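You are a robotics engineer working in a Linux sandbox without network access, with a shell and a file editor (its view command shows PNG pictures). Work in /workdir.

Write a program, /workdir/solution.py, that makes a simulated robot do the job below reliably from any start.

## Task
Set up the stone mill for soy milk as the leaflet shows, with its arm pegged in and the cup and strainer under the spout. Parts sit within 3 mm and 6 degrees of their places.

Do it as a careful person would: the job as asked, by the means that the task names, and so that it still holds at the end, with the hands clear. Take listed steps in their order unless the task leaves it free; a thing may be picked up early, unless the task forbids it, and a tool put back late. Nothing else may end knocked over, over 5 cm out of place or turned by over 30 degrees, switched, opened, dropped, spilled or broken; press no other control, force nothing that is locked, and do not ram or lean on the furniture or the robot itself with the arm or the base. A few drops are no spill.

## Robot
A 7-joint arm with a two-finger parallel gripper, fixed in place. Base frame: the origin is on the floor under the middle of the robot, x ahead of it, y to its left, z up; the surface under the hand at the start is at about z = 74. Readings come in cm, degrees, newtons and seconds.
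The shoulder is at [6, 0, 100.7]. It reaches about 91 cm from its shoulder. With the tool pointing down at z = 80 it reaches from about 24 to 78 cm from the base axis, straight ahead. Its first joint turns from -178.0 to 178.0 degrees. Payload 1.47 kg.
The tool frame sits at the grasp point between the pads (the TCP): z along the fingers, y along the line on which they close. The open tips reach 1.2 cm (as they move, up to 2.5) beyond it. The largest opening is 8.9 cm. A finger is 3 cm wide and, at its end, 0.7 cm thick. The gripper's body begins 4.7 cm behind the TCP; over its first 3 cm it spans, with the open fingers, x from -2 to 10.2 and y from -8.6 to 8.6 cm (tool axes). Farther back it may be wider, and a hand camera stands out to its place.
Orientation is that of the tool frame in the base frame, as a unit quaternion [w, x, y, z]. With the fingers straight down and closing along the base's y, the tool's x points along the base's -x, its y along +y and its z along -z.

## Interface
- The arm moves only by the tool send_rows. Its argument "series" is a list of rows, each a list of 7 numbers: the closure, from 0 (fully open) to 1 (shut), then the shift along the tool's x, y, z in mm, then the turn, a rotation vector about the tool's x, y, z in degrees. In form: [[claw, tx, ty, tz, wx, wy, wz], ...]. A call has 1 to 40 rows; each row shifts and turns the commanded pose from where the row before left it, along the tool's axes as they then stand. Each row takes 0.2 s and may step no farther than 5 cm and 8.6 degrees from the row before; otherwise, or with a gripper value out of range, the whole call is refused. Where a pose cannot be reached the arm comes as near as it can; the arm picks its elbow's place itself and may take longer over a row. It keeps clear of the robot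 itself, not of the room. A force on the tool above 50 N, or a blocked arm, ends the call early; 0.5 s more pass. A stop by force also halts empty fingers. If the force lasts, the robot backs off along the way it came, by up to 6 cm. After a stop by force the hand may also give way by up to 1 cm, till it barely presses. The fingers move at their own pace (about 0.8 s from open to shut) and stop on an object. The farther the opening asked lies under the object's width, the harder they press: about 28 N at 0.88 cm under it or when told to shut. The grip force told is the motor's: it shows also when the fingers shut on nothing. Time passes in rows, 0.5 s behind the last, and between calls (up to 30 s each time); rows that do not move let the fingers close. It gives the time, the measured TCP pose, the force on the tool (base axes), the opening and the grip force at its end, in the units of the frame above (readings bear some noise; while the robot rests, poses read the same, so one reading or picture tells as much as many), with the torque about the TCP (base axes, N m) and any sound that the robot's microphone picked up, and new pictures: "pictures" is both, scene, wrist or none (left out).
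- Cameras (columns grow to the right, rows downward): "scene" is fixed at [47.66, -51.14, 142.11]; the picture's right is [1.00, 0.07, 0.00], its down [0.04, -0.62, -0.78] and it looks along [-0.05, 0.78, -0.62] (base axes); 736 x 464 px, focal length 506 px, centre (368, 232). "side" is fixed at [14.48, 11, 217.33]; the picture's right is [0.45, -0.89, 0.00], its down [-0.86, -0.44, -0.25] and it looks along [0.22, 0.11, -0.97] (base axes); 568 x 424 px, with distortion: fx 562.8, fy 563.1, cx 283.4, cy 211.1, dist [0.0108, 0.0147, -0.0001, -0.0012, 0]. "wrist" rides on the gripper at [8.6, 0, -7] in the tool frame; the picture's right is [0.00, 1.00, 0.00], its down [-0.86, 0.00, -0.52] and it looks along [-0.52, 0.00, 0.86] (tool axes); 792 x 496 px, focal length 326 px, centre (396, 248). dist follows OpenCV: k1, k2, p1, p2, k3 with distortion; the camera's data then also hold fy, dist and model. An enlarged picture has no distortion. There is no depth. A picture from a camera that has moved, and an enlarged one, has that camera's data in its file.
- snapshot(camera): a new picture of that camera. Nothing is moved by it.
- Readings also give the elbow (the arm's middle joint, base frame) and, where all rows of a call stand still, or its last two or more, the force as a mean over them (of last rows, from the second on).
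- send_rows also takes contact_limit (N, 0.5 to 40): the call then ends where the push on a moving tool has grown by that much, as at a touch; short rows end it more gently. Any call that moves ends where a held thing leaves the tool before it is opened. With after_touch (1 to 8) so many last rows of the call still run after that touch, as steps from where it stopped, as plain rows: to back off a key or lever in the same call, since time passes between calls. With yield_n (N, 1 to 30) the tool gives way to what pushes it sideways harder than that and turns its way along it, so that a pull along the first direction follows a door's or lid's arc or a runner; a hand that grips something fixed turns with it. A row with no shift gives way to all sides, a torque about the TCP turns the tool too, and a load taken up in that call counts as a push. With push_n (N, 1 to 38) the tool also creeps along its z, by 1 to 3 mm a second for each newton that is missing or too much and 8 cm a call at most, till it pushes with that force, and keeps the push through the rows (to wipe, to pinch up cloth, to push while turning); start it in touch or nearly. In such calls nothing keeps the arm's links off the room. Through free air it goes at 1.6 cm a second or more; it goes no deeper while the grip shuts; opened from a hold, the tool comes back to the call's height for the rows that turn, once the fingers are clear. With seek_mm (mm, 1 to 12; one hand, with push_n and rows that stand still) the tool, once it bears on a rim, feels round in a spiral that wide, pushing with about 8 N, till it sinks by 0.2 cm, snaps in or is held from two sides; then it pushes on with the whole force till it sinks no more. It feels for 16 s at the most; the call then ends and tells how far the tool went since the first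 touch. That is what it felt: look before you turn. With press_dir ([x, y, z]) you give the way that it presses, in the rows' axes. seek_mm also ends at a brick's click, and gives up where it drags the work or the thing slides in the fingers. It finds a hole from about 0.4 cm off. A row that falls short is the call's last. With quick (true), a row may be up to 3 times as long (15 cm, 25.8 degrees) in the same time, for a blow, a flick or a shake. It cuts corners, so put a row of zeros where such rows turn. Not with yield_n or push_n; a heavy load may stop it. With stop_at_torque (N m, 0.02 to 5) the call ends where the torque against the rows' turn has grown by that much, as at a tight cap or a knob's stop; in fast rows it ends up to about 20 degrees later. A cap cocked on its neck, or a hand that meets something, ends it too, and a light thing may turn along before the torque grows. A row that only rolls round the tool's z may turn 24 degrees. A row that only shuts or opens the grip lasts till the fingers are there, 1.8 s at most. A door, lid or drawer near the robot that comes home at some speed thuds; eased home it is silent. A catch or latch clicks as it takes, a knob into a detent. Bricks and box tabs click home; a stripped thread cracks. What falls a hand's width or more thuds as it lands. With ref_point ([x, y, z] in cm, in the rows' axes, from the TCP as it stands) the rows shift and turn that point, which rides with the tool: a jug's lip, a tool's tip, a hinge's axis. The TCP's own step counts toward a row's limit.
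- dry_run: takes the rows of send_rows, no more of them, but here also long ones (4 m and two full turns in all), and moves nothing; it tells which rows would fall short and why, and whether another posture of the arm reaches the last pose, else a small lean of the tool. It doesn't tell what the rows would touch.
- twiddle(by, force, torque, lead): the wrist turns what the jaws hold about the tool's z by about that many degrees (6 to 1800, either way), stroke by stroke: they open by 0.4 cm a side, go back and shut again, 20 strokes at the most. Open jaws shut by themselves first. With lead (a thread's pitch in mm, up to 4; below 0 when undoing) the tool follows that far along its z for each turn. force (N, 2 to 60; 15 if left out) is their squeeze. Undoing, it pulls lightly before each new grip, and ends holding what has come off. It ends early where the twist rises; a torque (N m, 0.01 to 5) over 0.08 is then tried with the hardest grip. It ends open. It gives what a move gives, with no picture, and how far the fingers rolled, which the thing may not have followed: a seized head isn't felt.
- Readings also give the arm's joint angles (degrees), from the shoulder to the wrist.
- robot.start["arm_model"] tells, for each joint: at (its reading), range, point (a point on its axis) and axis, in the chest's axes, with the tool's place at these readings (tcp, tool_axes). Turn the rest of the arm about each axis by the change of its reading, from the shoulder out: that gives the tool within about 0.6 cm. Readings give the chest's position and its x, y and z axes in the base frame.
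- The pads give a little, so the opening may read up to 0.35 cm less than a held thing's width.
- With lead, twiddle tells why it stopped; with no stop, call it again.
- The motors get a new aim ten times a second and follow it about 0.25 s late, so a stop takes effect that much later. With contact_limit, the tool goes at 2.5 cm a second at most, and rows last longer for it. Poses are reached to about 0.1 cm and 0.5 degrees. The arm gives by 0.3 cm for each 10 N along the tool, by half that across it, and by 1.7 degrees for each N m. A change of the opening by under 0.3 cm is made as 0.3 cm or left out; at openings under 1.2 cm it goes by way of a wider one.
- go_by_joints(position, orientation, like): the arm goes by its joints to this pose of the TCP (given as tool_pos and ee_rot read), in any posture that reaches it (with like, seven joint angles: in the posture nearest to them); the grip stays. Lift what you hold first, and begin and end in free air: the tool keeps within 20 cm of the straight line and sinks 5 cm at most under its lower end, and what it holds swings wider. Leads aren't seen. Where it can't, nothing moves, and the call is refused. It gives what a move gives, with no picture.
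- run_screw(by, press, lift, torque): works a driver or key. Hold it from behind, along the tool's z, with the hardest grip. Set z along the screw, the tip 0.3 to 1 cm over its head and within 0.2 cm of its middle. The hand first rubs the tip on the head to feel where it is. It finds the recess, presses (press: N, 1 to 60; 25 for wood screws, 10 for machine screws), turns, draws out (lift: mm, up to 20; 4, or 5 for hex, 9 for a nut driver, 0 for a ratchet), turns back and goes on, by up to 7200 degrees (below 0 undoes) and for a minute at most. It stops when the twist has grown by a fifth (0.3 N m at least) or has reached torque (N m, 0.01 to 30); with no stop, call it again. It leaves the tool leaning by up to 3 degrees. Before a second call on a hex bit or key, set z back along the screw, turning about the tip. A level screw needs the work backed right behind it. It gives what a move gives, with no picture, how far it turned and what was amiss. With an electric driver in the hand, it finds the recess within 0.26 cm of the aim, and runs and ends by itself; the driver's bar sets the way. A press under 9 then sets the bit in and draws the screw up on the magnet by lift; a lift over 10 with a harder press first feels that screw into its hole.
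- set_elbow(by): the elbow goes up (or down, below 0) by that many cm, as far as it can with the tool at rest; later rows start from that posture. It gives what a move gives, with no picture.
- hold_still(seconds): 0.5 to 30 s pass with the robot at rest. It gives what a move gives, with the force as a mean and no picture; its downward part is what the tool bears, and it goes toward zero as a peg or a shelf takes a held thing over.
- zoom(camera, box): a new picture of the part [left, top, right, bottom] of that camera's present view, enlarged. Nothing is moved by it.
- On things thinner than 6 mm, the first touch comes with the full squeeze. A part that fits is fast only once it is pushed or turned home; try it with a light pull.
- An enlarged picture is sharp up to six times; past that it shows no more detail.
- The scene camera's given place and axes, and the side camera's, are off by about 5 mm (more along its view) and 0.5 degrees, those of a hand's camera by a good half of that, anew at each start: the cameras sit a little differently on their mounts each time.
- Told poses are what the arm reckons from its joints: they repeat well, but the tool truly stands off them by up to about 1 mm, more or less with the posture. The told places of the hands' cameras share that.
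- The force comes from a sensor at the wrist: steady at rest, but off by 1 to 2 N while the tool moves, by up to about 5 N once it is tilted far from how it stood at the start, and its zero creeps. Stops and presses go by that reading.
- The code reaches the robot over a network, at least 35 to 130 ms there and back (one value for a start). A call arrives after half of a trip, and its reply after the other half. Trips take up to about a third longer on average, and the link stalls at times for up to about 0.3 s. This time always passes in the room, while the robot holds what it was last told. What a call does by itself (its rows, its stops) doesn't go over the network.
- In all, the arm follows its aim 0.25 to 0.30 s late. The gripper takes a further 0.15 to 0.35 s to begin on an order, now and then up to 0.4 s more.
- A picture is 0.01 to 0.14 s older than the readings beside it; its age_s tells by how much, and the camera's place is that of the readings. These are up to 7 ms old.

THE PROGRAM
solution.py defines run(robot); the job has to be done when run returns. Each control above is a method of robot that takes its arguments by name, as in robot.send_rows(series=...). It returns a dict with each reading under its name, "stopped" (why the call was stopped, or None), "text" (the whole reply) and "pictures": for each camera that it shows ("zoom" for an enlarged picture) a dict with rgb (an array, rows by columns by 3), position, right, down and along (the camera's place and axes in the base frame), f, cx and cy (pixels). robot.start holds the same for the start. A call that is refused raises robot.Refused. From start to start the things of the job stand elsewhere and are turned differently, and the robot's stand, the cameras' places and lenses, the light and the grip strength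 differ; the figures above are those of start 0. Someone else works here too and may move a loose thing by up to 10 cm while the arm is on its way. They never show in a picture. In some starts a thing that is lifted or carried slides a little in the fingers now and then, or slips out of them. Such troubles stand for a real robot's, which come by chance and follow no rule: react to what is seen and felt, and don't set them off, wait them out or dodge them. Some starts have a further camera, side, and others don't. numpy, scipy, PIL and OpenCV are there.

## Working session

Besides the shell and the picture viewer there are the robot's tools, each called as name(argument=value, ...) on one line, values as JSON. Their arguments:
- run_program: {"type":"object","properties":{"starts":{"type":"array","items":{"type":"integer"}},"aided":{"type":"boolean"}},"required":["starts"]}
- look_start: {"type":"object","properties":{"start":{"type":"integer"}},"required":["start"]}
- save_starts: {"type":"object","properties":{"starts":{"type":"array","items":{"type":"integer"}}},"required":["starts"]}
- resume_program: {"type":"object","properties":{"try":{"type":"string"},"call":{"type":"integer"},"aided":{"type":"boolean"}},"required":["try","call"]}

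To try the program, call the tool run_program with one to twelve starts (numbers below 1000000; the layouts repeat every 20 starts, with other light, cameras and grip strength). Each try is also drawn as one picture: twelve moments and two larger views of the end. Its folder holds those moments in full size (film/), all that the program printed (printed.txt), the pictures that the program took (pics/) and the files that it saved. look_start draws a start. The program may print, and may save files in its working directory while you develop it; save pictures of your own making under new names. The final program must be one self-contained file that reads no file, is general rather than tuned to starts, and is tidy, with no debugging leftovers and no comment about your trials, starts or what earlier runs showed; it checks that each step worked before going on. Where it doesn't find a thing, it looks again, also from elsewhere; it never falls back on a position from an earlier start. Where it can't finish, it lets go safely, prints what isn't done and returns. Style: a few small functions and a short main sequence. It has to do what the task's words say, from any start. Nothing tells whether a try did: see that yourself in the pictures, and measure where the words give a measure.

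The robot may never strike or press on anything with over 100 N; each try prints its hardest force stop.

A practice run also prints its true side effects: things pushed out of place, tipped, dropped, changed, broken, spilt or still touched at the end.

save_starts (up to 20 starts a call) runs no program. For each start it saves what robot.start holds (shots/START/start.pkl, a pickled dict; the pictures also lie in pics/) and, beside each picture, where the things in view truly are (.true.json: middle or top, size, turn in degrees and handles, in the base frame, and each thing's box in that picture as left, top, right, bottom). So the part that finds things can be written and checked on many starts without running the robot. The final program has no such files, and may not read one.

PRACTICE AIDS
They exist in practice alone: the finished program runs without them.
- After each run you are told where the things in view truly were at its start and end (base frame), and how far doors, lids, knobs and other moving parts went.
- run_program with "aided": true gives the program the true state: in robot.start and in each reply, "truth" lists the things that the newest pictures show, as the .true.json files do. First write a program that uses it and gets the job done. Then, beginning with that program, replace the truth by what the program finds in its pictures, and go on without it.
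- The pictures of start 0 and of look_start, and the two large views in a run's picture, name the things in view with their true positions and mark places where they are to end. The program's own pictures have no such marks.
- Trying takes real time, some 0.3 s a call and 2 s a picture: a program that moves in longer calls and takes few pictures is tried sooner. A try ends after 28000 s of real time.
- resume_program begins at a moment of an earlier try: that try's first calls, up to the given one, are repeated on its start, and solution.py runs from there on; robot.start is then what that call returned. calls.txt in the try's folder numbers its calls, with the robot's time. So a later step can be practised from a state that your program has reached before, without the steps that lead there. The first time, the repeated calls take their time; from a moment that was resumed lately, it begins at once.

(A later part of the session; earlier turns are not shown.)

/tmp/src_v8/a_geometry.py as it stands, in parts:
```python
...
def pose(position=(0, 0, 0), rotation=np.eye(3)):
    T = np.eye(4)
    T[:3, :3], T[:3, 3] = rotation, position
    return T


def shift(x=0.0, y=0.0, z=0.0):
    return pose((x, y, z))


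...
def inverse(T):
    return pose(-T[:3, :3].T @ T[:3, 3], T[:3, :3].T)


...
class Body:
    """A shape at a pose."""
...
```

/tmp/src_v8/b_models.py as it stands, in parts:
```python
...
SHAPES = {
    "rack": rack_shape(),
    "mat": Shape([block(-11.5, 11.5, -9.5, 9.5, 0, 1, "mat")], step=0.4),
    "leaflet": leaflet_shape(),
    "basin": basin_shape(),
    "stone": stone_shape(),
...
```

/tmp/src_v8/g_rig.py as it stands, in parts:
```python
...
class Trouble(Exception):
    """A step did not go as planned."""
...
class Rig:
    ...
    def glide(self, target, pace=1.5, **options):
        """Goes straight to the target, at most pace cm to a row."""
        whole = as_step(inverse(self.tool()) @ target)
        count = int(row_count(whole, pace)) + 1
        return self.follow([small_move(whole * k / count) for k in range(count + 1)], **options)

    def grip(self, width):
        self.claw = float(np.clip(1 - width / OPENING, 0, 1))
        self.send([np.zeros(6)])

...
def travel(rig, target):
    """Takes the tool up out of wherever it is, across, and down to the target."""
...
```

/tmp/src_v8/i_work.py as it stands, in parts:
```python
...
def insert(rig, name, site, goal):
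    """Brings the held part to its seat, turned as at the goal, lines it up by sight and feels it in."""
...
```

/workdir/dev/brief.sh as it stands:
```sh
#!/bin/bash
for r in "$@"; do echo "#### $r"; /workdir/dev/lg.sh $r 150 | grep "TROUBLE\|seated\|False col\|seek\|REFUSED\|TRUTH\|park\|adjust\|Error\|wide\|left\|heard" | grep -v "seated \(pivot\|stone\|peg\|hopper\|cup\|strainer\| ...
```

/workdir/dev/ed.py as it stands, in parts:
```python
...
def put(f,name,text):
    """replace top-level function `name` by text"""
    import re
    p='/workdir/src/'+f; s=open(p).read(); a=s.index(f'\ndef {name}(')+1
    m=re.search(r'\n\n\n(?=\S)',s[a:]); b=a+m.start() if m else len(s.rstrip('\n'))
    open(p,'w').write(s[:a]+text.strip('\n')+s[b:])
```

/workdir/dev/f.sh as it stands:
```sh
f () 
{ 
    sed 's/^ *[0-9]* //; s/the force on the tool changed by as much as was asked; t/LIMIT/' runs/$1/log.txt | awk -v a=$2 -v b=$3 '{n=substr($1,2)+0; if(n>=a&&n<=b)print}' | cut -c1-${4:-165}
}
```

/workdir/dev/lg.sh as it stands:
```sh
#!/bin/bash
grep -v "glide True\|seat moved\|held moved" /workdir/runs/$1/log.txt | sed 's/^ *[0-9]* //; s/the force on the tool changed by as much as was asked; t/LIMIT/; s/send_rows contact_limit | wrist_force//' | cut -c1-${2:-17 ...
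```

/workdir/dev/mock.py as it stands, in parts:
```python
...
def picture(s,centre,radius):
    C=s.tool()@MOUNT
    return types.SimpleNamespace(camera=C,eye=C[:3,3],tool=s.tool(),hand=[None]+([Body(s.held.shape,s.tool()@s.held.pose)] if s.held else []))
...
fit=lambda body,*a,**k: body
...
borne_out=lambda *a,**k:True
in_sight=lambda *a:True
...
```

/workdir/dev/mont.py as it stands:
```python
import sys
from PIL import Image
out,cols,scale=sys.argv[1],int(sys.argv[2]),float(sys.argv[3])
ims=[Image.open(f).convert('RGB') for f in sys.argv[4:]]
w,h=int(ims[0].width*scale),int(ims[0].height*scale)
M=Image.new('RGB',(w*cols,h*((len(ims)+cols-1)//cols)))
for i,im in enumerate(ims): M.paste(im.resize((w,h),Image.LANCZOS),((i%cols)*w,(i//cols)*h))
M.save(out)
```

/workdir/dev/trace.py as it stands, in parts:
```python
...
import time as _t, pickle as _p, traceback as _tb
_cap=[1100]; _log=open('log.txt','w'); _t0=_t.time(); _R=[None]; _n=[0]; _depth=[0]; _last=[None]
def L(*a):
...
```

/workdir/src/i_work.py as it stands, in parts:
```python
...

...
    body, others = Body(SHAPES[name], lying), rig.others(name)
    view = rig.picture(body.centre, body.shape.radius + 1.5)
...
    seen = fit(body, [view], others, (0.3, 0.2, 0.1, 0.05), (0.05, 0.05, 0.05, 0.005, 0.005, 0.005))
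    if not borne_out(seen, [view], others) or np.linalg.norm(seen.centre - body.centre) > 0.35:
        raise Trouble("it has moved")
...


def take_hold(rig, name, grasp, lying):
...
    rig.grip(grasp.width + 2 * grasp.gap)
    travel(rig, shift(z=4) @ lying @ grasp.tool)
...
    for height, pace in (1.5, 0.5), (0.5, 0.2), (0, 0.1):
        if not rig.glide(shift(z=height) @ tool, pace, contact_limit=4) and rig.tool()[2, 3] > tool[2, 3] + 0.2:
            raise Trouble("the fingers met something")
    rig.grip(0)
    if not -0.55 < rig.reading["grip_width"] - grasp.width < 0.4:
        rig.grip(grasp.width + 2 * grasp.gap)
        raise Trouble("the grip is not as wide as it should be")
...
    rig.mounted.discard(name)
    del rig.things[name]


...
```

run_program(starts=[700,703,704,706,708,710,712,713,717,719,716,701], aided=true)

```text
start 700: the program ran to its end; ended at 855 s after 467 calls; force stops 0; side effects: none; picture: runs/025_start700/film.png
truly, at the start (base frame, cm): stone mill basin middle [48.8, 34.7, 79.9], turned 77.0 degrees; brass pivot middle [15.5, 47.3, 76.4], turned 47.0 degrees; top millstone middle [23.1, 52.4, 77.5], turned -125.0 degrees; mill arm middle [15.3, 56.1, 76.5], turned -125.0 degrees; locking peg middle [26.6, 45.4, 76.2], turned 72.0 degrees; mill handle middle [19.9, 44.6, 78.6], turned -15.0 degrees; bean hopper middle [63.5, 16.9, 77.4], turned 120.0 degrees; soy milk cup middle [69.0, 3.3, 77.6], turned 62.0 degrees; pulp strainer middle [65.4, -6.7, 76.2], turned -173.0 degrees; bamboo spout middle [55.3, 13.3, 76.2], turned 80.0 degrees; green draining board middle [17.0, 52.4, 75.2], turned -35.0 degrees
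truly, at the end (base frame, cm): stone mill basin middle [48.8, 34.7, 79.9], turned 77.0 degrees; brass pivot middle [47.7, 30.6, 85.6], turned -13.0 degrees; top millstone middle [47.6, 30.6, 88.3], turned -13.0 degrees; mill arm middle [54.1, 29.1, 87.7], turned -13.0 degrees; locking peg middle [51.2, 29.7, 89.5], turned 32.0 degrees; mill handle middle [57.5, 28.3, 90.6], turned -58.0 degrees; bean hopper middle [47.6, 30.7, 91.7], turned 137.0 degrees; soy milk cup middle [50.9, 43.9, 78.2], turned 128.0 degrees; pulp strainer middle [50.9, 43.9, 80.3], turned -141.0 degrees; bamboo spout middle [49.9, 39.7, 84.3], turned 77.0 degrees; green draining board middle [60.9, 7.0, 74.5], turned -47.0 degrees
The mill is set up.

start 703: the program ran to its end; ended at 908 s after 507 calls; force stops 0; side effects: none; picture: runs/025_start703/film.png
truly, at the start (base frame, cm): stone mill basin middle [40.3, -1.1, 79.9], turned -162.0 degrees; brass pivot middle [32.2, 29.9, 76.4], turned 18.0 degrees; top millstone middle [48.7, 19.3, 77.5], turned -175.0 degrees; mill arm middle [49.3, 28.1, 75.5], turned -5.0 degrees; locking peg middle [48.9, 33.1, 76.2], turned 91.0 degrees; mill handle middle [34.2, 36.6, 78.6], turned 57.0 degrees; bean hopper middle [42.2, -25.9, 77.4], turned 110.0 degrees; soy milk cup middle [49.8, -42.1, 77.2], turned 81.0 degrees; pulp strainer middle [29.5, -40.8, 76.7], turned 137.0 degrees; bamboo spout middle [30.2, -22.9, 76.2], turned 59.0 degrees; green draining board middle [38.7, 25.4, 75.2], turned -92.0 degrees; stone mill leaflet middle [75.4, -1.4, 87.3], turned -76.0 degrees
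truly, at the end (base frame, cm): stone mill basin middle [40.3, -1.1, 79.9], turned -162.0 degrees; brass pivot middle [44.5, 0.2, 85.6], turned -22.0 degrees; top millstone middle [44.5, 0.1, 88.3], turned 108.0 degrees; mill arm middle [42.4, 6.4, 87.7], turned 108.0 degrees; locking peg middle [43.4, 3.6, 89.5], turned 169.0 degrees; mill handle middle [41.4, 9.8, 90.6], turned 30.0 degrees; bean hopper middle [44.5, 0.1, 91.7], turned 143.0 degrees; soy milk cup middle [31.3, -4.0, 78.2], turned -52.0 degrees; pulp strainer middle [31.3, -4.0, 80.3], turned -10.0 degrees; bamboo spout middle [35.6, -2.7, 84.3], turned -163.0 degrees; green draining board middle [38.7, 25.4, 75.2], turned -92.0 degrees; stone mill leaflet middle [75.4, -1.4, 87.3], turned -76.0 degrees
The mill is set up.

start 704: the program ran to its end; ended at 806 s after 468 calls; force stops 0; side effects: none; picture: runs/025_start704/film.png
truly, at the start (base frame, cm): stone mill basin middle [54.6, 4.5, 79.9], turned -101.0 degrees; brass pivot middle [40.8, 47.7, 76.4], turned -24.0 degrees; top millstone middle [53.1, 30.7, 77.5], turned -96.0 degrees; mill arm middle [39.6, 38.9, 76.3], turned -107.0 degrees; locking peg middle [35.1, 31.0, 75.6], turned -169.0 degrees; mill handle middle [43.5, 27.6, 78.6], turned 119.0 degrees; bean hopper middle [50.5, -19.7, 77.4], turned -49.0 degrees; soy milk cup middle [52.7, -32.0, 77.6], turned -40.0 degrees; pulp strainer middle [38.5, -34.3, 76.7], turned -159.0 degrees; bamboo spout middle [35.3, -19.0, 76.2], turned 52.0 degrees; green draining board middle [44.3, -25.5, 74.5], turned -85.0 degrees
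truly, at the end (base frame, cm): stone mill basin middle [54.6, 4.5, 79.9], turned -101.0 degrees; brass pivot middle [55.5, 8.8, 85.6], turned -65.0 degrees; top millstone middle [55.6, 8.8, 88.3], turned 169.0 degrees; mill arm middle [49.0, 10.1, 87.7], turned 169.0 degrees; locking peg middle [51.9, 9.5, 89.5], turned 35.0 degrees; mill handle middle [45.7, 10.7, 90.6], turned 94.0 degrees; bean hopper middle [55.6, 8.8, 91.7], turned -12.0 degrees; soy milk cup middle [52.9, -4.7, 78.2], turned -156.0 degrees; pulp strainer middle [53.1, -4.7, 80.3], turned 175.0 degrees; bamboo spout middle [53.7, -0.4, 84.3], turned -100.0 degrees; stone mill leaflet middle [82.6, 9.3, 87.3], turned -90.0 degrees; green draining board middle [42.0, 36.9, 75.2], turned -77.0 degrees
The mill is set up.

start 706: the program ran to its end; ended at 844 s after 478 calls; force stops 0; side effects: none; picture: runs/025_start706/film.png
truly, at the start (base frame, cm): stone mill basin middle [42.8, 38.9, 79.9], turned -148.0 degrees; brass pivot middle [10.4, 56.4, 76.4], turned 20.0 degrees; top millstone middle [19.8, 57.4, 77.5], turned -132.0 degrees; mill arm middle [8.6, 64.5, 75.7], turned -155.0 degrees; locking peg middle [23.5, 51.2, 76.2], turned -158.0 degrees; mill handle middle [-2.7, 64.5, 75.1], turned -139.0 degrees; bean hopper middle [54.8, 23.7, 77.4], turned 109.0 degrees; soy milk cup middle [61.8, 11.3, 77.6], turned -112.0 degrees; pulp strainer middle [52.4, 4.4, 76.7], turned -20.0 degrees; bamboo spout middle [44.4, 13.0, 76.2], turned 77.0 degrees; green draining board middle [54.4, 15.0, 74.5], turned -41.0 degrees
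truly, at the end (base frame, cm): stone mill basin middle [42.8, 38.9, 79.9], turned -148.0 degrees; brass pivot middle [46.6, 41.2, 85.6], turned -27.0 degrees; top millstone middle [46.6, 41.1, 88.3], turned 123.0 degrees; mill arm middle [43.1, 46.7, 87.7], turned 122.0 degrees; locking peg middle [44.6, 44.3, 89.5], turned 129.0 degrees; mill handle middle [41.2, 49.6, 90.6], turned 92.0 degrees; bean hopper middle [46.7, 41.1, 91.7], turned 126.0 degrees; soy milk cup middle [34.9, 33.8, 78.2], turned -154.0 degrees; pulp strainer middle [34.9, 33.7, 80.3], turned 118.0 degrees; bamboo spout middle [38.6, 36.1, 84.3], turned -148.0 degrees; green draining board middle [54.4, 15.0, 74.5], turned -41.0 degrees
The mill is set up.

start 708: the program ran to its end; ended at 894 s after 481 calls; force stops 0; side effects: none; picture: runs/025_start708/film.png
truly, at the start (base frame, cm): stone mill basin middle [44.9, -3.1, 79.9], turned -175.0 degrees; brass pivot middle [51.0, 28.7, 76.4], turned 88.0 degrees; top millstone middle [46.3, 20.8, 77.5], turned -91.0 degrees; mill arm middle [40.4, 30.5, 75.7], turned 8.0 degrees; locking peg middle [39.5, 18.0, 74.6], turned 98.0 degrees; mill handle middle [40.0, 41.5, 78.6], turned -127.0 degrees; bean hopper middle [53.5, -19.0, 77.4], turned -68.0 degrees; soy milk cup middle [53.7, -40.4, 77.3], turned 107.0 degrees; pulp strainer middle [37.9, -36.5, 76.7], turned 172.0 degrees; bamboo spout middle [36.1, -19.7, 76.2], turned -45.0 degrees; green draining board middle [44.2, 31.2, 75.2], turned -93.0 degrees
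truly, at the end (base frame, cm): stone mill basin middle [44.9, -3.1, 79.9], turned -175.0 degrees; brass pivot middle [49.2, -2.7, 85.6], turned 46.0 degrees; top millstone middle [49.3, -2.8, 88.3], turned 95.0 degrees; mill arm middle [48.7, 3.8, 87.7], turned 95.0 degrees; locking peg middle [48.9, 0.9, 89.5], turned -129.0 degrees; mill handle middle [48.3, 7.3, 90.6], turned -166.0 degrees; bean hopper middle [49.4, -2.7, 91.7], turned -47.0 degrees; soy milk cup middle [35.5, -3.9, 78.2], turned -71.0 degrees; pulp strainer middle [35.4, -3.9, 80.3], turned 117.0 degrees; bamboo spout middle [39.9, -3.6, 84.3], turned -174.0 degrees; green draining board middle [44.8, -28.0, 74.5], turned -88.0 degrees
The mill is set up.

start 710: the program ran to its end; ended at 1082 s after 599 calls; force stops 0; side effects: none; picture: runs/025_start710/film.png
truly, at the start (base frame, cm): stone mill basin middle [49.6, 48.3, 79.9], turned 28.0 degrees; brass pivot middle [13.2, 57.0, 76.4], turned -84.0 degrees; top millstone middle [30.8, 63.9, 77.5], turned -134.0 degrees; mill arm middle [15.7, 60.9, 76.2], turned -31.0 degrees; locking peg middle [20.1, 74.9, 75.6], turned -30.0 degrees; mill handle middle [29.2, 74.1, 75.1], turned -36.0 degrees; bean hopper middle [56.1, 28.6, 76.4], turned -27.0 degrees; soy milk cup middle [68.6, 20.4, 77.6], turned 124.0 degrees; pulp strainer middle [67.5, 10.2, 76.7], turned -37.0 degrees; bamboo spout middle [59.7, 13.1, 76.2], turned 21.0 degrees; green draining board middle [20.8, 62.3, 75.2], turned -39.0 degrees
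truly, at the end (base frame, cm): stone mill basin middle [49.6, 48.3, 79.9], turned 28.0 degrees; top millstone middle [45.7, 46.4, 88.3], turned -62.0 degrees; mill arm middle [48.8, 40.6, 87.7], turned -63.0 degrees; locking peg middle [47.5, 43.1, 89.5], turned -138.0 degrees; mill handle middle [50.4, 37.5, 90.6], turned 118.0 degrees; bean hopper middle [45.6, 46.5, 91.7], turned 93.0 degrees; soy milk cup middle [58.0, 52.9, 78.2], turned 167.0 degrees; pulp strainer middle [58.1, 52.9, 80.3], turned -54.0 degrees; bamboo spout middle [54.0, 50.7, 84.3], turned 28.0 degrees; green draining board middle [20.8, 62.3, 75.2], turned -39.0 degrees
The mill is set up.

start 712: the program ran to its end; ended at 887 s after 510 calls; force stops 0; side effects: none; picture: runs/025_start712/film.png
truly, at the start (base frame, cm): stone mill basin middle [34.7, 35.9, 79.9], turned -79.0 degrees; brass pivot middle [7.3, 50.2, 76.4], turned -72.0 degrees; top millstone middle [17.9, 55.8, 77.5], turned -132.0 degrees; mill arm middle [-6.3, 63.5, 74.7], turned 77.0 degrees; locking peg middle [5.9, 54.9, 75.6], turned 164.0 degrees; mill handle middle [19.9, 42.1, 75.1], turned 56.0 degrees; bean hopper middle [52.6, 19.9, 77.4], turned -46.0 degrees; soy milk cup middle [65.9, 18.9, 77.2], turned 18.0 degrees; pulp strainer middle [60.1, 6.8, 76.7], turned -14.0 degrees; bamboo spout middle [50.9, 7.5, 76.2], turned -133.0 degrees; green draining board middle [11.8, 56.5, 75.2], turned -42.0 degrees
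truly, at the end (base frame, cm): stone mill basin middle [34.7, 35.9, 79.9], turned -79.0 degrees; brass pivot middle [33.9, 40.2, 85.6], turned -109.0 degrees; top millstone middle [33.9, 40.3, 88.3], turned -169.0 degrees; mill arm middle [27.4, 38.9, 87.7], turned -167.0 degrees; locking peg middle [30.4, 39.5, 89.5], turned 102.0 degrees; mill handle middle [24.0, 38.1, 90.6], turned -78.0 degrees; bean hopper middle [33.9, 40.4, 91.7], turned -19.0 degrees; soy milk cup middle [36.6, 26.5, 78.2], turned 49.0 degrees; pulp strainer middle [36.6, 26.4, 80.3], turned -4.0 degrees; bamboo spout middle [35.8, 30.8, 84.3], turned -79.0 degrees; green draining board middle [11.8, 56.5, 75.2], turned -42.0 degrees
The mill is set up.

start 713: the program ran to its end; ended at 916 s after 497 calls; force stops 0; side effects: none; picture: runs/025_start713/film.png
truly, at the start (base frame, cm): stone mill basin middle [44.5, 44.5, 79.9], turned 25.0 degrees; brass pivot middle [9.8, 54.6, 76.4], turned 34.0 degrees; top millstone middle [24.9, 56.1, 77.5], turned -142.0 degrees; mill arm middle [12.1, 66.3, 75.7], turned -71.0 degrees; locking peg middle [20.5, 69.9, 75.6], turned 82.0 degrees; mill handle middle [15.8, 58.1, 78.6], turned 41.0 degrees; bean hopper middle [66.3, 23.3, 77.4], turned 180.0 degrees; soy milk cup middle [76.6, 16.4, 77.2], turned -82.0 degrees; pulp strainer middle [58.9, 6.5, 76.7], turned 70.0 degrees; bamboo spout middle [57.3, 26.8, 76.2], turned -139.0 degrees; green draining board middle [19.1, 57.9, 75.2], turned -52.0 degrees; green draining board middle [62.1, 15.8, 74.5], turned -48.0 degrees
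truly, at the end (base frame, cm): stone mill basin middle [44.5, 44.5, 79.9], turned 25.0 degrees; brass pivot middle [40.6, 42.7, 85.6], turned -6.0 degrees; top millstone middle [40.6, 42.7, 88.3], turned -65.0 degrees; mill arm middle [43.4, 36.7, 87.7], turned -65.0 degrees; locking peg middle [42.0, 39.3, 89.5], turned -155.0 degrees; mill handle middle [44.8, 33.5, 90.6], turned -9.0 degrees; bean hopper middle [40.6, 42.6, 91.7], turned -140.0 degrees; soy milk cup middle [53.1, 48.5, 78.2], turned 63.0 degrees; pulp strainer middle [53.2, 48.5, 80.3], turned 53.0 degrees; bamboo spout middle [49.1, 46.7, 84.3], turned 25.0 degrees; green draining board middle [19.1, 57.9, 75.2], turned -52.0 degrees
The mill is set up.

start 717: the program ran to its end; ended at 1488 s after 795 calls; force stops 0; side effects: none; picture: runs/025_start717/film.png
truly, at the start (base frame, cm): stone mill basin middle [52.8, 39.6, 79.9], turned -104.0 degrees; brass pivot middle [19.9, 59.5, 76.4], turned -133.0 degrees; top millstone middle [29.6, 60.9, 77.5], turned -135.0 degrees; mill arm middle [21.2, 66.8, 76.2], turned 45.0 degrees; locking peg middle [14.9, 60.7, 75.6], turned 0.0 degrees; mill handle middle [24.5, 49.6, 78.6], turned 125.0 degrees; bean hopper middle [72.1, 19.8, 77.4], turned -16.0 degrees; soy milk cup middle [82.1, 17.5, 77.2], turned -146.0 degrees; pulp strainer middle [65.5, 7.4, 76.7], turned 32.0 degrees; bamboo spout middle [60.6, 17.4, 76.2], turned -47.0 degrees; green draining board middle [68.2, 16.3, 74.5], turned -47.0 degrees
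truly, at the end (base frame, cm): stone mill basin middle [52.8, 39.6, 79.9], turned -104.0 degrees; brass pivot middle [53.9, 43.9, 85.6], turned -44.0 degrees; top millstone middle [54.0, 43.8, 88.3], turned 166.0 degrees; mill arm middle [47.5, 45.4, 87.7], turned 167.0 degrees; locking peg middle [50.3, 44.9, 89.5], turned -74.0 degrees; mill handle middle [44.1, 46.1, 90.6], turned 105.0 degrees; bean hopper middle [54.0, 43.9, 91.7], turned 16.0 degrees; soy milk cup middle [50.6, 30.3, 78.2], turned -77.0 degrees; pulp strainer middle [50.6, 30.4, 80.3], turned 65.0 degrees; bamboo spout middle [51.6, 34.7, 84.3], turned -103.0 degrees; green draining board middle [68.2, 16.3, 74.5], turned -47.0 degrees
The mill is set up.

start 719: the program ran to its end; ended at 1182 s after 646 calls; force stops 0; side effects: none; picture: runs/025_start719/film.png
truly, at the start (base frame, cm): stone mill basin middle [44.8, 39.8, 79.9], turned -165.0 degrees; brass pivot middle [14.7, 66.4, 76.4], turned 95.0 degrees; top millstone middle [21.2, 50.9, 77.5], turned -139.0 degrees; mill arm middle [11.7, 46.2, 75.7], turned 174.0 degrees; locking peg middle [20.5, 63.8, 74.6], turned -141.0 degrees; mill handle middle [27.6, 46.5, 77.6], turned -160.0 degrees; bean hopper middle [59.5, 16.5, 77.4], turned -59.0 degrees; soy milk cup middle [61.1, -1.7, 77.6], turned 89.0 degrees; pulp strainer middle [53.8, 4.0, 76.7], turned 43.0 degrees; bamboo spout middle [50.1, 16.0, 76.2], turned -103.0 degrees; green draining board middle [15.2, 52.4, 75.2], turned -49.0 degrees
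truly, at the end (base frame, cm): stone mill basin middle [37.8, 36.0, 79.9], turned -166.0 degrees; brass pivot middle [42.1, 37.0, 85.6], turned 162.0 degrees; top millstone middle [42.1, 36.9, 88.3], turned 103.0 degrees; mill arm middle [40.6, 43.4, 87.7], turned 103.0 degrees; locking peg middle [41.1, 40.6, 89.5], turned -106.0 degrees; mill handle middle [39.8, 46.7, 90.6], turned -162.0 degrees; bean hopper middle [42.1, 36.9, 91.7], turned -31.0 degrees; soy milk cup middle [28.7, 33.9, 78.2], turned -150.0 degrees; pulp strainer middle [28.8, 34.0, 80.3], turned 163.0 degrees; bamboo spout middle [32.9, 34.9, 84.3], turned -166.0 degrees; green draining board middle [58.5, 8.8, 74.5], turned -59.0 degrees
The mill is set up.

start 716: the program ran to its end; ended at 805 s after 457 calls; force stops 0; side effects: none; picture: runs/025_start716/film.png
truly, at the start (base frame, cm): stone mill basin middle [52.9, 37.8, 79.9], turned -54.0 degrees; brass pivot middle [28.7, 45.9, 76.4], turned -178.0 degrees; top millstone middle [36.4, 53.6, 77.5], turned 28.0 degrees; mill arm middle [19.1, 47.3, 75.7], turned 138.0 degrees; locking peg middle [17.8, 58.3, 75.6], turned 79.0 degrees; mill handle middle [27.3, 61.4, 78.6], turned -80.0 degrees; bean hopper middle [69.3, 21.1, 77.4], turned -3.0 degrees; soy milk cup middle [77.8, 12.2, 77.6], turned -31.0 degrees; pulp strainer middle [70.1, 2.2, 76.7], turned -48.0 degrees; bamboo spout middle [60.1, 9.1, 76.2], turned -100.0 degrees; green draining board middle [67.0, 12.3, 74.5], turned -48.0 degrees
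truly, at the end (base frame, cm): stone mill basin middle [52.9, 37.8, 79.9], turned -54.0 degrees; brass pivot middle [50.4, 41.3, 85.6], turned 156.0 degrees; top millstone middle [50.5, 41.4, 88.3], turned -144.0 degrees; mill arm middle [45.1, 37.5, 87.7], turned -145.0 degrees; locking peg middle [47.5, 39.1, 89.5], turned 82.0 degrees; mill handle middle [42.2, 35.5, 90.6], turned -118.0 degrees; bean hopper middle [50.5, 41.3, 91.7], turned 18.0 degrees; soy milk cup middle [58.5, 30.2, 78.2], turned 80.0 degrees; pulp strainer middle [58.6, 30.2, 80.3], turned -72.0 degrees; bamboo spout middle [55.9, 33.7, 84.3], turned -53.0 degrees; green draining board middle [25.6, 52.9, 75.2], turned -37.0 degrees
The mill is set up.

start 701: the program ran to its end; ended at 822 s after 463 calls; force stops 0; side effects: none; picture: runs/025_start701/film.png
truly, at the start (base frame, cm): stone mill basin middle [43.9, -13.3, 79.9], turned -153.0 degrees; brass pivot middle [49.4, 28.4, 75.4], turned 37.0 degrees; top millstone middle [47.3, 13.4, 77.3], turned 156.0 degrees; mill arm middle [38.7, 27.5, 75.7], turned 50.0 degrees; locking peg middle [30.8, 8.0, 76.2], turned 31.0 degrees; mill handle middle [29.2, 16.6, 78.6], turned 48.0 degrees; bean hopper middle [52.4, -33.7, 76.3], turned 140.0 degrees; soy milk cup middle [47.1, -48.5, 77.6], turned 7.0 degrees; pulp strainer middle [33.3, -52.0, 76.7], turned 162.0 degrees; bamboo spout middle [34.4, -35.3, 76.2], turned -143.0 degrees; green draining board middle [38.3, -42.2, 74.5], turned -90.0 degrees; stone mill leaflet middle [77.3, -16.9, 87.3], turned -75.0 degrees
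truly, at the end (base frame, cm): stone mill basin middle [44.0, -13.3, 79.9], turned -153.0 degrees; brass pivot middle [47.9, -11.3, 85.6], turned -17.0 degrees; top millstone middle [47.9, -11.3, 88.3], turned 117.0 degrees; mill arm middle [45.0, -5.4, 87.7], turned 117.0 degrees; locking peg middle [46.3, -8.0, 89.5], turned -2.0 degrees; mill handle middle [43.3, -2.3, 90.6], turned 30.0 degrees; bean hopper middle [47.8, -11.3, 91.7], turned -123.0 degrees; soy milk cup middle [35.5, -17.6, 78.2], turned 135.0 degrees; pulp strainer middle [35.6, -17.5, 80.3], turned 85.0 degrees; bamboo spout middle [39.6, -15.6, 84.3], turned -153.0 degrees; green draining board middle [38.3, -42.2, 74.5], turned -90.0 degrees
The mill is set up.
```

```bash
cd /workdir; ls runs/025_start717 | grep -v "^[ov][0-9]" ; dev/brief.sh 025_start717 025_start719 025_start710 025_start712 025_start703 025_start713 025_start708 025_start706 | cut -c1-150
```

```text
calls.txt
film
film.png
log.txt
pics
printed.txt
solution.py
state_arm.pkl
state_cup.pkl
state_handle.pkl
state_hopper.pkl
state_peg.pkl
state_pivot.pkl
state_spout.pkl
state_stone.pkl
state_strainer.pkl
#### 025_start717
c76  ! send_rows | wrist_force: [-0.1, 0.4, -0.2] | heard: thud | stopped in row 28: the held thing left the tool; the commanded pose is now  |
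c77  TROUBLE it has slipped out
c120  seen pivot False col 0.00 edge 0.00 [46.33 52.11 75.29] tilt 0.2 yaw 135.1 | truth[46.3 51.9 75.4] 180 -81.0
c120  TROUBLE it has moved
c155  seen pivot False col 0.00 edge 0.00 [46.34 52.12 75.29] tilt 0.1 yaw 135.0 | truth[46.3 51.9 75.4] 180 -81.0
c155  TROUBLE it has moved
c196  seen pivot False col 0.00 edge 0.00 [46.37 52.13 75.38] tilt 179.5 yaw 138.7 | truth[46.3 51.9 75.4] 180 -81.0
c196  TROUBLE it has moved
c312 park arm
c324   ! send_rows | wrist_force: [0.2, 0.5, 0.4] | stopped in row 14: the held thing left the tool; the commanded pose is now  |
c325   TROUBLE it has slipped out
c435  TRUTH MOVED peg [14.9, 60.7, 75.6] 90 -> [20.8, 58.8, 75.6] 90
c438  seen peg False col -0.99 edge 0.06 [14.76 60.85 75.58] tilt 90.1 yaw -90.2 | truth[20.8 58.8 75.6] 90 -178.0
c438  TROUBLE it has moved
c450   seated arm True [0.23 1.97] swivel -0.10 [-0.03 0.08 -0.21]
c460 seen peg False col -1.00 edge 0.08 [13.95 60.76 75.62] tilt 84.2 yaw 9.7 | truth[20.8 58.8 75.6] 90 -178.0
c533  ! send_rows | wrist_force: [0.2, 0.0, 0.7] | heard: thud | stopped in row 8: the held thing left the tool; the commanded pose is now t |
c534  TROUBLE it has slipped out
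c613 seated handle True [0.20 0.91] swivel 0.19 [-0.17 0.05 -0.09]
c795  seated handle True [0.13 0.47] swivel 0.46 [-0.10 0.08 -0.01]
#### 025_start719
c67  ! send_rows | wrist_force: [-0.1, 0.0, -0.6] | heard: thud | stopped in row 25: the held thing left the tool; the commanded pose is now  |
c68  TROUBLE it has slipped out
c96 TRUTH MOVED basin [44.8, 39.8, 79.9] 0 -> [37.8, 36.0, 79.9] 0
c115  ! send_rows | wrist_force: [-0.3, -0.4, -0.4] | stopped in row 6: the held thing left the tool; the commanded pose is now t |
c116  TROUBLE it has slipped out
c150   seen basin False col -0.38 edge 0.12 [45.03 39.18 79.90] tilt 0.1 yaw -158.6 | truth[37.8 36.0 79.9] 0 -166.0
c224  ! send_rows | wrist_force: [-0.3, 0.1, -1.1] | stopped in row 4: the held thing left the tool; the commanded pose is now t |
c225  TROUBLE it has slipped out
c347 park peg
c458 seated handle True [0.05 0.14] swivel 0.03 [-0.04 0.02 -0.02]
c646  seated handle True [0.02 0.29] swivel -0.78 [-0.02 -0.01 -0.01]
#### 025_start710
c228 park handle
c302 seated handle True [0.11 0.28] swivel 0.13 [-0.08 -0.07 -0.04]
c328  ! send_rows | wrist_force: [0.7, 0.4, -0.5] | heard: thud | stopped in row 7: the held thing left the tool; the commanded pose is now t |
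c329  TROUBLE it has slipped out
c354   seated handle True [0.11 0.60] swivel 0.24 [-0.06 -0.05 -0.08]
c512  ! send_rows | wrist_force: [0.5, 0.7, -0.6] | stopped in row 1: the held thing left the tool; the commanded pose is now t |
c513  TROUBLE it has slipped out
c542   seated handle True [0.07 0.37] swivel 0.28 [-0.07 -0.01 -0.01]
c599  seated handle True [0.08 0.66] swivel 0.37 [-0.07 -0.01 0.02]
#### 025_start712
c233 park handle
c300 seated handle True [0.10 0.84] swivel 0.22 [0.08 0.06 -0.00]
c510  seated handle True [0.11 0.84] swivel 0.18 [0.11 0.03 -0.02]
#### 025_start703
c141  TRUTH MOVED arm [49.3, 28.1, 75.5] 10 -> [52.8, 26.3, 75.2] 6
c142  TRUTH MOVED arm [52.8, 26.3, 75.2] 6 -> [56.0, 24.3, 74.7] 0
c143  seen arm False col -0.93 edge 0.02 [49.23 28.03 75.53] tilt 170.2 yaw -5.3 | truth[56.0 24.3 74.7] 0 -4.0
c143  TROUBLE it has moved
c304 seated handle True [0.07 0.55] swivel 0.50 [0.03 -0.04 0.05]
c507  seated handle True [0.07 0.77] swivel 0.48 [0.05 -0.04 -0.01]
#### 025_start713
c275 seated handle True [0.06 0.30] swivel 0.10 [0.05 -0.03 -0.01]
c321 park cup
c497  seated handle True [0.06 0.52] swivel 0.15 [0.06 -0.02 -0.01]
#### 025_start708
c182 park peg
c290 seated handle True [0.06 0.66] swivel -0.46 [0.05 0.03 -0.00]
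c481  seated handle True [0.06 0.39] swivel -0.54 [0.05 0.03 -0.01]
#### 025_start706
c286 seated handle True [0.06 0.53] swivel -0.44 [0.04 0.05 -0.01]
c478  seated handle True [0.08 0.15] swivel -0.73 [0.01 0.05 0.06]
```

```bash
cd /workdir && . dev/f.sh; f 025_start717 77 245 150 | grep -v "glide True\|swing off\|seated" | head -60; f 025_start719 68 190 150 | grep -v "glide True\|swing off\|seated" | head -60;  python3 dev/mont.py /tmp/m.png 2 0.7 runs/025_start717/o120_pivot.jpg runs/025_start717/o155_pivot.jpg runs/025_start717/o196_pivot.jpg runs/025_start717/o11[0-6]_pivot.jpg
```

```text
c77  TROUBLE it has slipped out
c77 recover pivot
c77  search pivot
c77   survey_parts
c86    find pivot 1.34 [46.4 52.1 75.4]
c93   seen pivot True col 0.88 edge 0.68 [46.38 52.13 75.35] tilt 179.7 yaw 0.1 | truth[46.3 51.9 75.4] 180 -81.0
c93  survey_mill
c105   seen basin True col 0.80 edge 0.59 [52.75 39.79 79.89] tilt 0.0 yaw -103.4 | truth[52.8 39.6 79.9] 0 -104.0
c115 seen pivot True col 0.91 edge 0.80 [46.33 52.11 75.29] tilt 179.8 yaw 0.1 | truth[46.3 51.9 75.4] 180 -81.0
c115 plan pivot 2 3.23 g 1.69 w 1.2 gap 0.8 tilt 15 beta 15 at [0.26 0.00 4.18]
c115 take_hold pivot
c116  grip 2.8 -> 2.81 0.1 F [-0.1 0.4 0.1]
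c120  seen pivot False col 0.00 edge 0.00 [46.33 52.11 75.29] tilt 0.2 yaw 135.1 | truth[46.3 51.9 75.4] 180 -81.0
c120  TROUBLE it has moved
c120 recover pivot
c120  survey_mill
c134   seen basin True col 0.83 edge 0.55 [52.75 39.81 79.87] tilt 0.0 yaw -103.7 | truth[52.8 39.6 79.9] 0 -104.0
c134  survey_parts
c143   find stone 1.46 [29.6 61.1 77.4]
c143   find arm 1.56 [21.1 67.0 76.0]
c143   find handle 1.66 [24.5 49.8 78.5]
c143   find peg 1.60 [14.8 60.9 75.5]
c143   find pivot 1.65 [46.5 52.2 75.3]
c150 seen pivot True col 0.93 edge 0.80 [46.34 52.12 75.29] tilt 179.9 yaw 0.0 | truth[46.3 51.9 75.4] 180 -81.0
c150 plan pivot 2 2.89 g 1.69 w 1.2 gap 0.8 tilt 15 beta 15 at [0.26 0.00 4.18]
c150 take_hold pivot
c151  grip 2.8 -> 2.81 0.0 F [0.1 0.2 0.2]
c155  seen pivot False col 0.00 edge 0.00 [46.34 52.12 75.29] tilt 0.1 yaw 135.0 | truth[46.3 51.9 75.4] 180 -81.0
c155  TROUBLE it has moved
c155 recover pivot
c155  survey_mill
c171   seen basin True col 0.81 edge 0.55 [52.78 39.82 79.90] tilt 0.0 yaw -103.5 | truth[52.8 39.6 79.9] 0 -104.0
c171  survey_parts
c179   find stone 1.38 [29.6 61.1 77.6]
c179   find arm 1.49 [21.2 67.0 76.2]
c179   find handle 1.61 [24.6 49.8 78.7]
c179   find peg 1.57 [14.9 60.8 75.9]
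c179   find pivot 1.58 [46.5 51.8 75.0]
c189 seen pivot True col 0.89 edge 0.78 [46.37 52.13 75.38] tilt 179.5 yaw 3.7 | truth[46.3 51.9 75.4] 180 -81.0
c189 plan pivot 2 3.12 g 1.71 w 1.2 gap 0.8 tilt 15 beta 165 at [0.56 0.00 -1.30]
c189 take_hold pivot
c190  grip 2.8 -> 2.81 0.1 F [-0.1 0.1 0.1]
c196  seen pivot False col 0.00 edge 0.00 [46.37 52.13 75.38] tilt 179.5 yaw 138.7 | truth[46.3 51.9 75.4] 180 -81.0
c196  TROUBLE it has moved
c196 recover pivot
c196  survey_mill
c210   seen basin True col 0.76 edge 0.58 [52.79 39.80 79.91] tilt 0.0 yaw -103.4 | truth[52.8 39.6 79.9] 0 -104.0
c210  survey_parts
c217   find stone 1.43 [29.6 61.0 77.5]
c217   find arm 1.55 [21.1 67.0 76.2]
c217   find handle 1.68 [24.5 49.8 78.5]
c217   find peg 1.61 [14.9 60.8 75.5]
c217   find pivot 1.69 [46.6 52.1 75.1]
c227 seen pivot True col 0.79 edge 0.66 [46.27 52.02 75.42] tilt 3.4 yaw -0.4 | truth[46.3 51.9 75.4] 180 -81.0
c227 plan pivot 2 3.16 g 1.85 w 1.2 gap 0.8 tilt 3 beta 180 at [1.12 0.00 -1.30]
c227 take_hold pivot
c228  grip 2.8 -> 2.81 0.0 F [0.4 0.4 0.5]
c233  seen pivot True col 0.76 edge 0.61 [46.22 52.05 75.37] tilt 176.6 yaw 138.4 | truth[46.3 51.9 75.4] 180 -81.0
c237  grip 0 -> 1.15 28.4 F [0.6 0.6 0.5]
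c237 insert pivot
c68  TROUBLE it has slipped out
c68 recover pivot
c68  search pivot
c68   survey_parts
c75    find pivot 1.52 [32.9 55.5 74.7]
c83   seen pivot True col 0.88 edge 0.90 [32.87 55.52 74.59] tilt 89.9 yaw 128.5 | truth[32.7 55.6 74.6] 90 129.0
c83  survey_mill
c95   seen basin True col 0.78 edge 0.56 [44.91 39.69 79.92] tilt 0.1 yaw -165.2 | truth[44.8 39.8 79.9] 0 -165.0
c96 TRUTH MOVED basin [44.8, 39.8, 79.9] 0 -> [37.8, 36.0, 79.9] 0
c104 seen pivot True col 0.87 edge 0.87 [32.84 55.52 74.61] tilt 90.1 yaw 128.3 | truth[32.7 55.6 74.6] 90 129.0
c104 plan pivot 2 4.60 g 2.00 w 1.2 gap 0.8 tilt 0 beta 90 at [2.05 0.00 -0.52]
c104 take_hold pivot
c105  grip 2.8 -> 2.79 0.0 F [-0.6 -0.2 -0.2]
c109  seen pivot True col 0.91 edge 0.89 [32.84 55.53 74.62] tilt 90.1 yaw 38.3 | truth[32.7 55.6 74.6] 90 129.0
c113  grip 0 -> 1.15 28.0 F [-0.6 -0.5 0.2]
c113 insert pivot
c115  ! send_rows | wrist_force: [-0.3, -0.4, -0.4] | stopped in row 6: the held thing left the tool; the commanded pose is now t |
c116  TROUBLE it has slipped out
c116 recover pivot
c116  search pivot
c116   survey_parts
c125    find pivot 1.30 [31.7 54.3 74.7]
c134   seen pivot True col 0.86 edge 0.86 [31.67 54.31 74.59] tilt 90.0 yaw 166.3 | truth[31.5 54.4 74.6] 90 -13.0
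c134  survey_mill
c150   seen basin False col -0.38 edge 0.12 [45.03 39.18 79.90] tilt 0.1 yaw -158.6 | truth[37.8 36.0 79.9] 0 -166.0
c150   find basin 1.17 [38.0 35.9 79.9]
c150  survey_parts
c158   find stone 1.35 [21.3 50.7 77.6]
c158   find arm 1.46 [11.8 46.0 75.7]
c158   find handle 1.56 [27.7 46.4 77.7]
c158   find peg 1.68 [20.8 63.6 74.7]
c158   find pivot 1.35 [31.8 54.2 74.7]
c167 seen pivot True col 0.90 edge 0.84 [31.66 54.32 74.59] tilt 90.2 yaw -13.7 | truth[31.5 54.4 74.6] 90 -13.0
c167 plan pivot 2 4.76 g 2.00 w 1.2 gap 0.8 tilt 0 beta 90 at [2.05 0.00 -0.52]
c167 take_hold pivot
c168  grip 2.8 -> 2.79 0.1 F [-0.4 -0.2 -0.9]
c172  seen pivot True col 0.91 edge 0.92 [31.63 54.32 74.60] tilt 90.1 yaw -103.7 | truth[31.5 54.4 74.6] 90 -13.0
c176  grip 0 -> 1.15 27.9 F [-0.6 -0.2 -0.8]
c176 insert pivot
c185  seen pivot True col 0.73 edge 0.90 [42.36 36.83 88.71] tilt 179.5 yaw 118.5 | truth[42.2 37.0 88.6] 180 158.0
c185  held moved [-0.3 -0.0 -0.3] [-0.0 0.3 0.2] w 1.15
c187  seen basin True col 0.55 edge 0.69 [38.03 35.90 79.94] tilt 0.0 yaw -166.7 | truth[37.8 36.0 79.9] 0 -166.0
c187  seat moved [-0.5 0.4 0.5]mm[-0.0 0.0 -0.0]
c190  seen pivot True col 0.75 edge 0.90 [42.19 36.94 88.09] tilt 179.6 yaw 118.0 | truth[42.1 37.1 88.0] 180 158.0
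c190  held moved [-0.0 -0.0 -0.2] [0.0 -0.1 0.1] w 1.15
```

View /tmp/m.png

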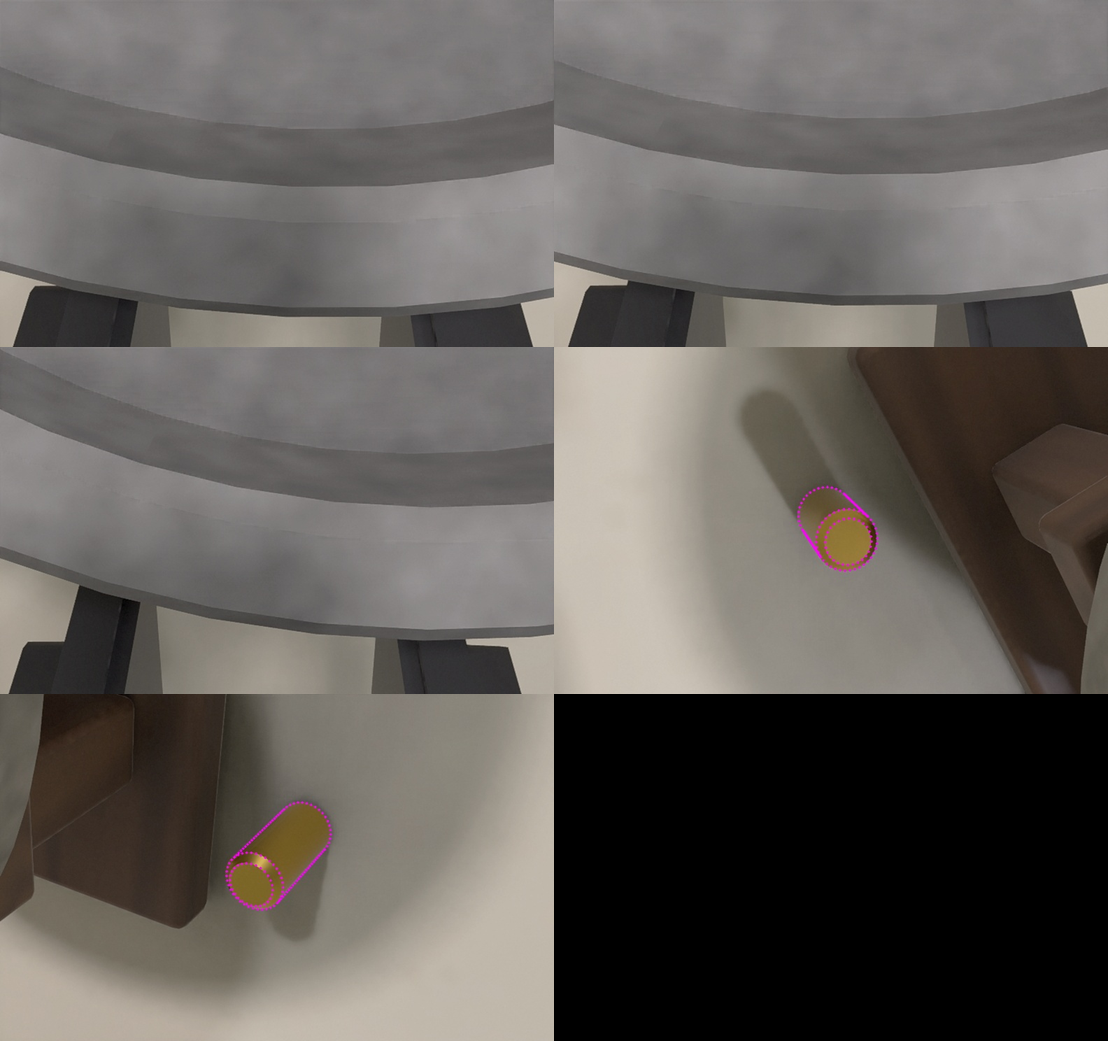

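```bash
cd /workdir && python3 - <<'E'
import sys; sys.path.insert(0,'dev')
from ed import *
put('i_work.py','take_hold','''def last_look(rig, name, lying):
    """The pose of the part under the hand, measured again unless something hides it."""
    body, others = Body(SHAPES[name], lying), rig.others(name)
    view = rig.picture(body.centre, body.shape.radius + 1.5)
    if not in_sight(body, view, others):
        return lying
    seen = fit(body, [view], others, (0.3, 0.2, 0.1, 0.05), (0.05, 0.05, 0.05, 0.005, 0.005, 0.005))
    if not borne_out(seen, [view], others) or np.linalg.norm(seen.centre - body.centre) > 0.35:
        raise Trouble("it has moved")
    return seen.pose


def take_hold(rig, name, grasp, lying):
    """Shuts the fingers on the part that lies at this pose."""
    rig.grip(grasp.width + 2 * grasp.gap)
    travel(rig, shift(z=4) @ lying @ grasp.tool)
    lying = last_look(rig, name, lying)
    tool = lying @ grasp.tool
    for height, pace in (1.5, 0.5), (0.5, 0.2), (0, 0.1):
        if not rig.glide(shift(z=height) @ tool, pace, contact_limit=4) and rig.tool()[2, 3] > tool[2, 3] + 0.2:
            raise Trouble("the fingers met something")
    rig.grip(0)
    if not -0.55 < rig.reading["grip_width"] - grasp.width < 0.4:
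        rig.grip(grasp.width + 2 * grasp.gap)
        raise Trouble("the grip is not as wide as it should be")
    rig.held, rig.held_name, rig.grasp, rig.taken_from = Body(SHAPES[name], inverse(grasp.tool)), name, grasp, lying
    rig.mounted.discard(name)
    del rig.things[name]
''')
E
python3 dev/mock.py 3 && sed -i 's/_cap=\[1100\]/_cap=[1300]/' dev/trace.py && python3 dev/build.py trace
```

```text
3 | 58s 255 calls
2008 lines
```

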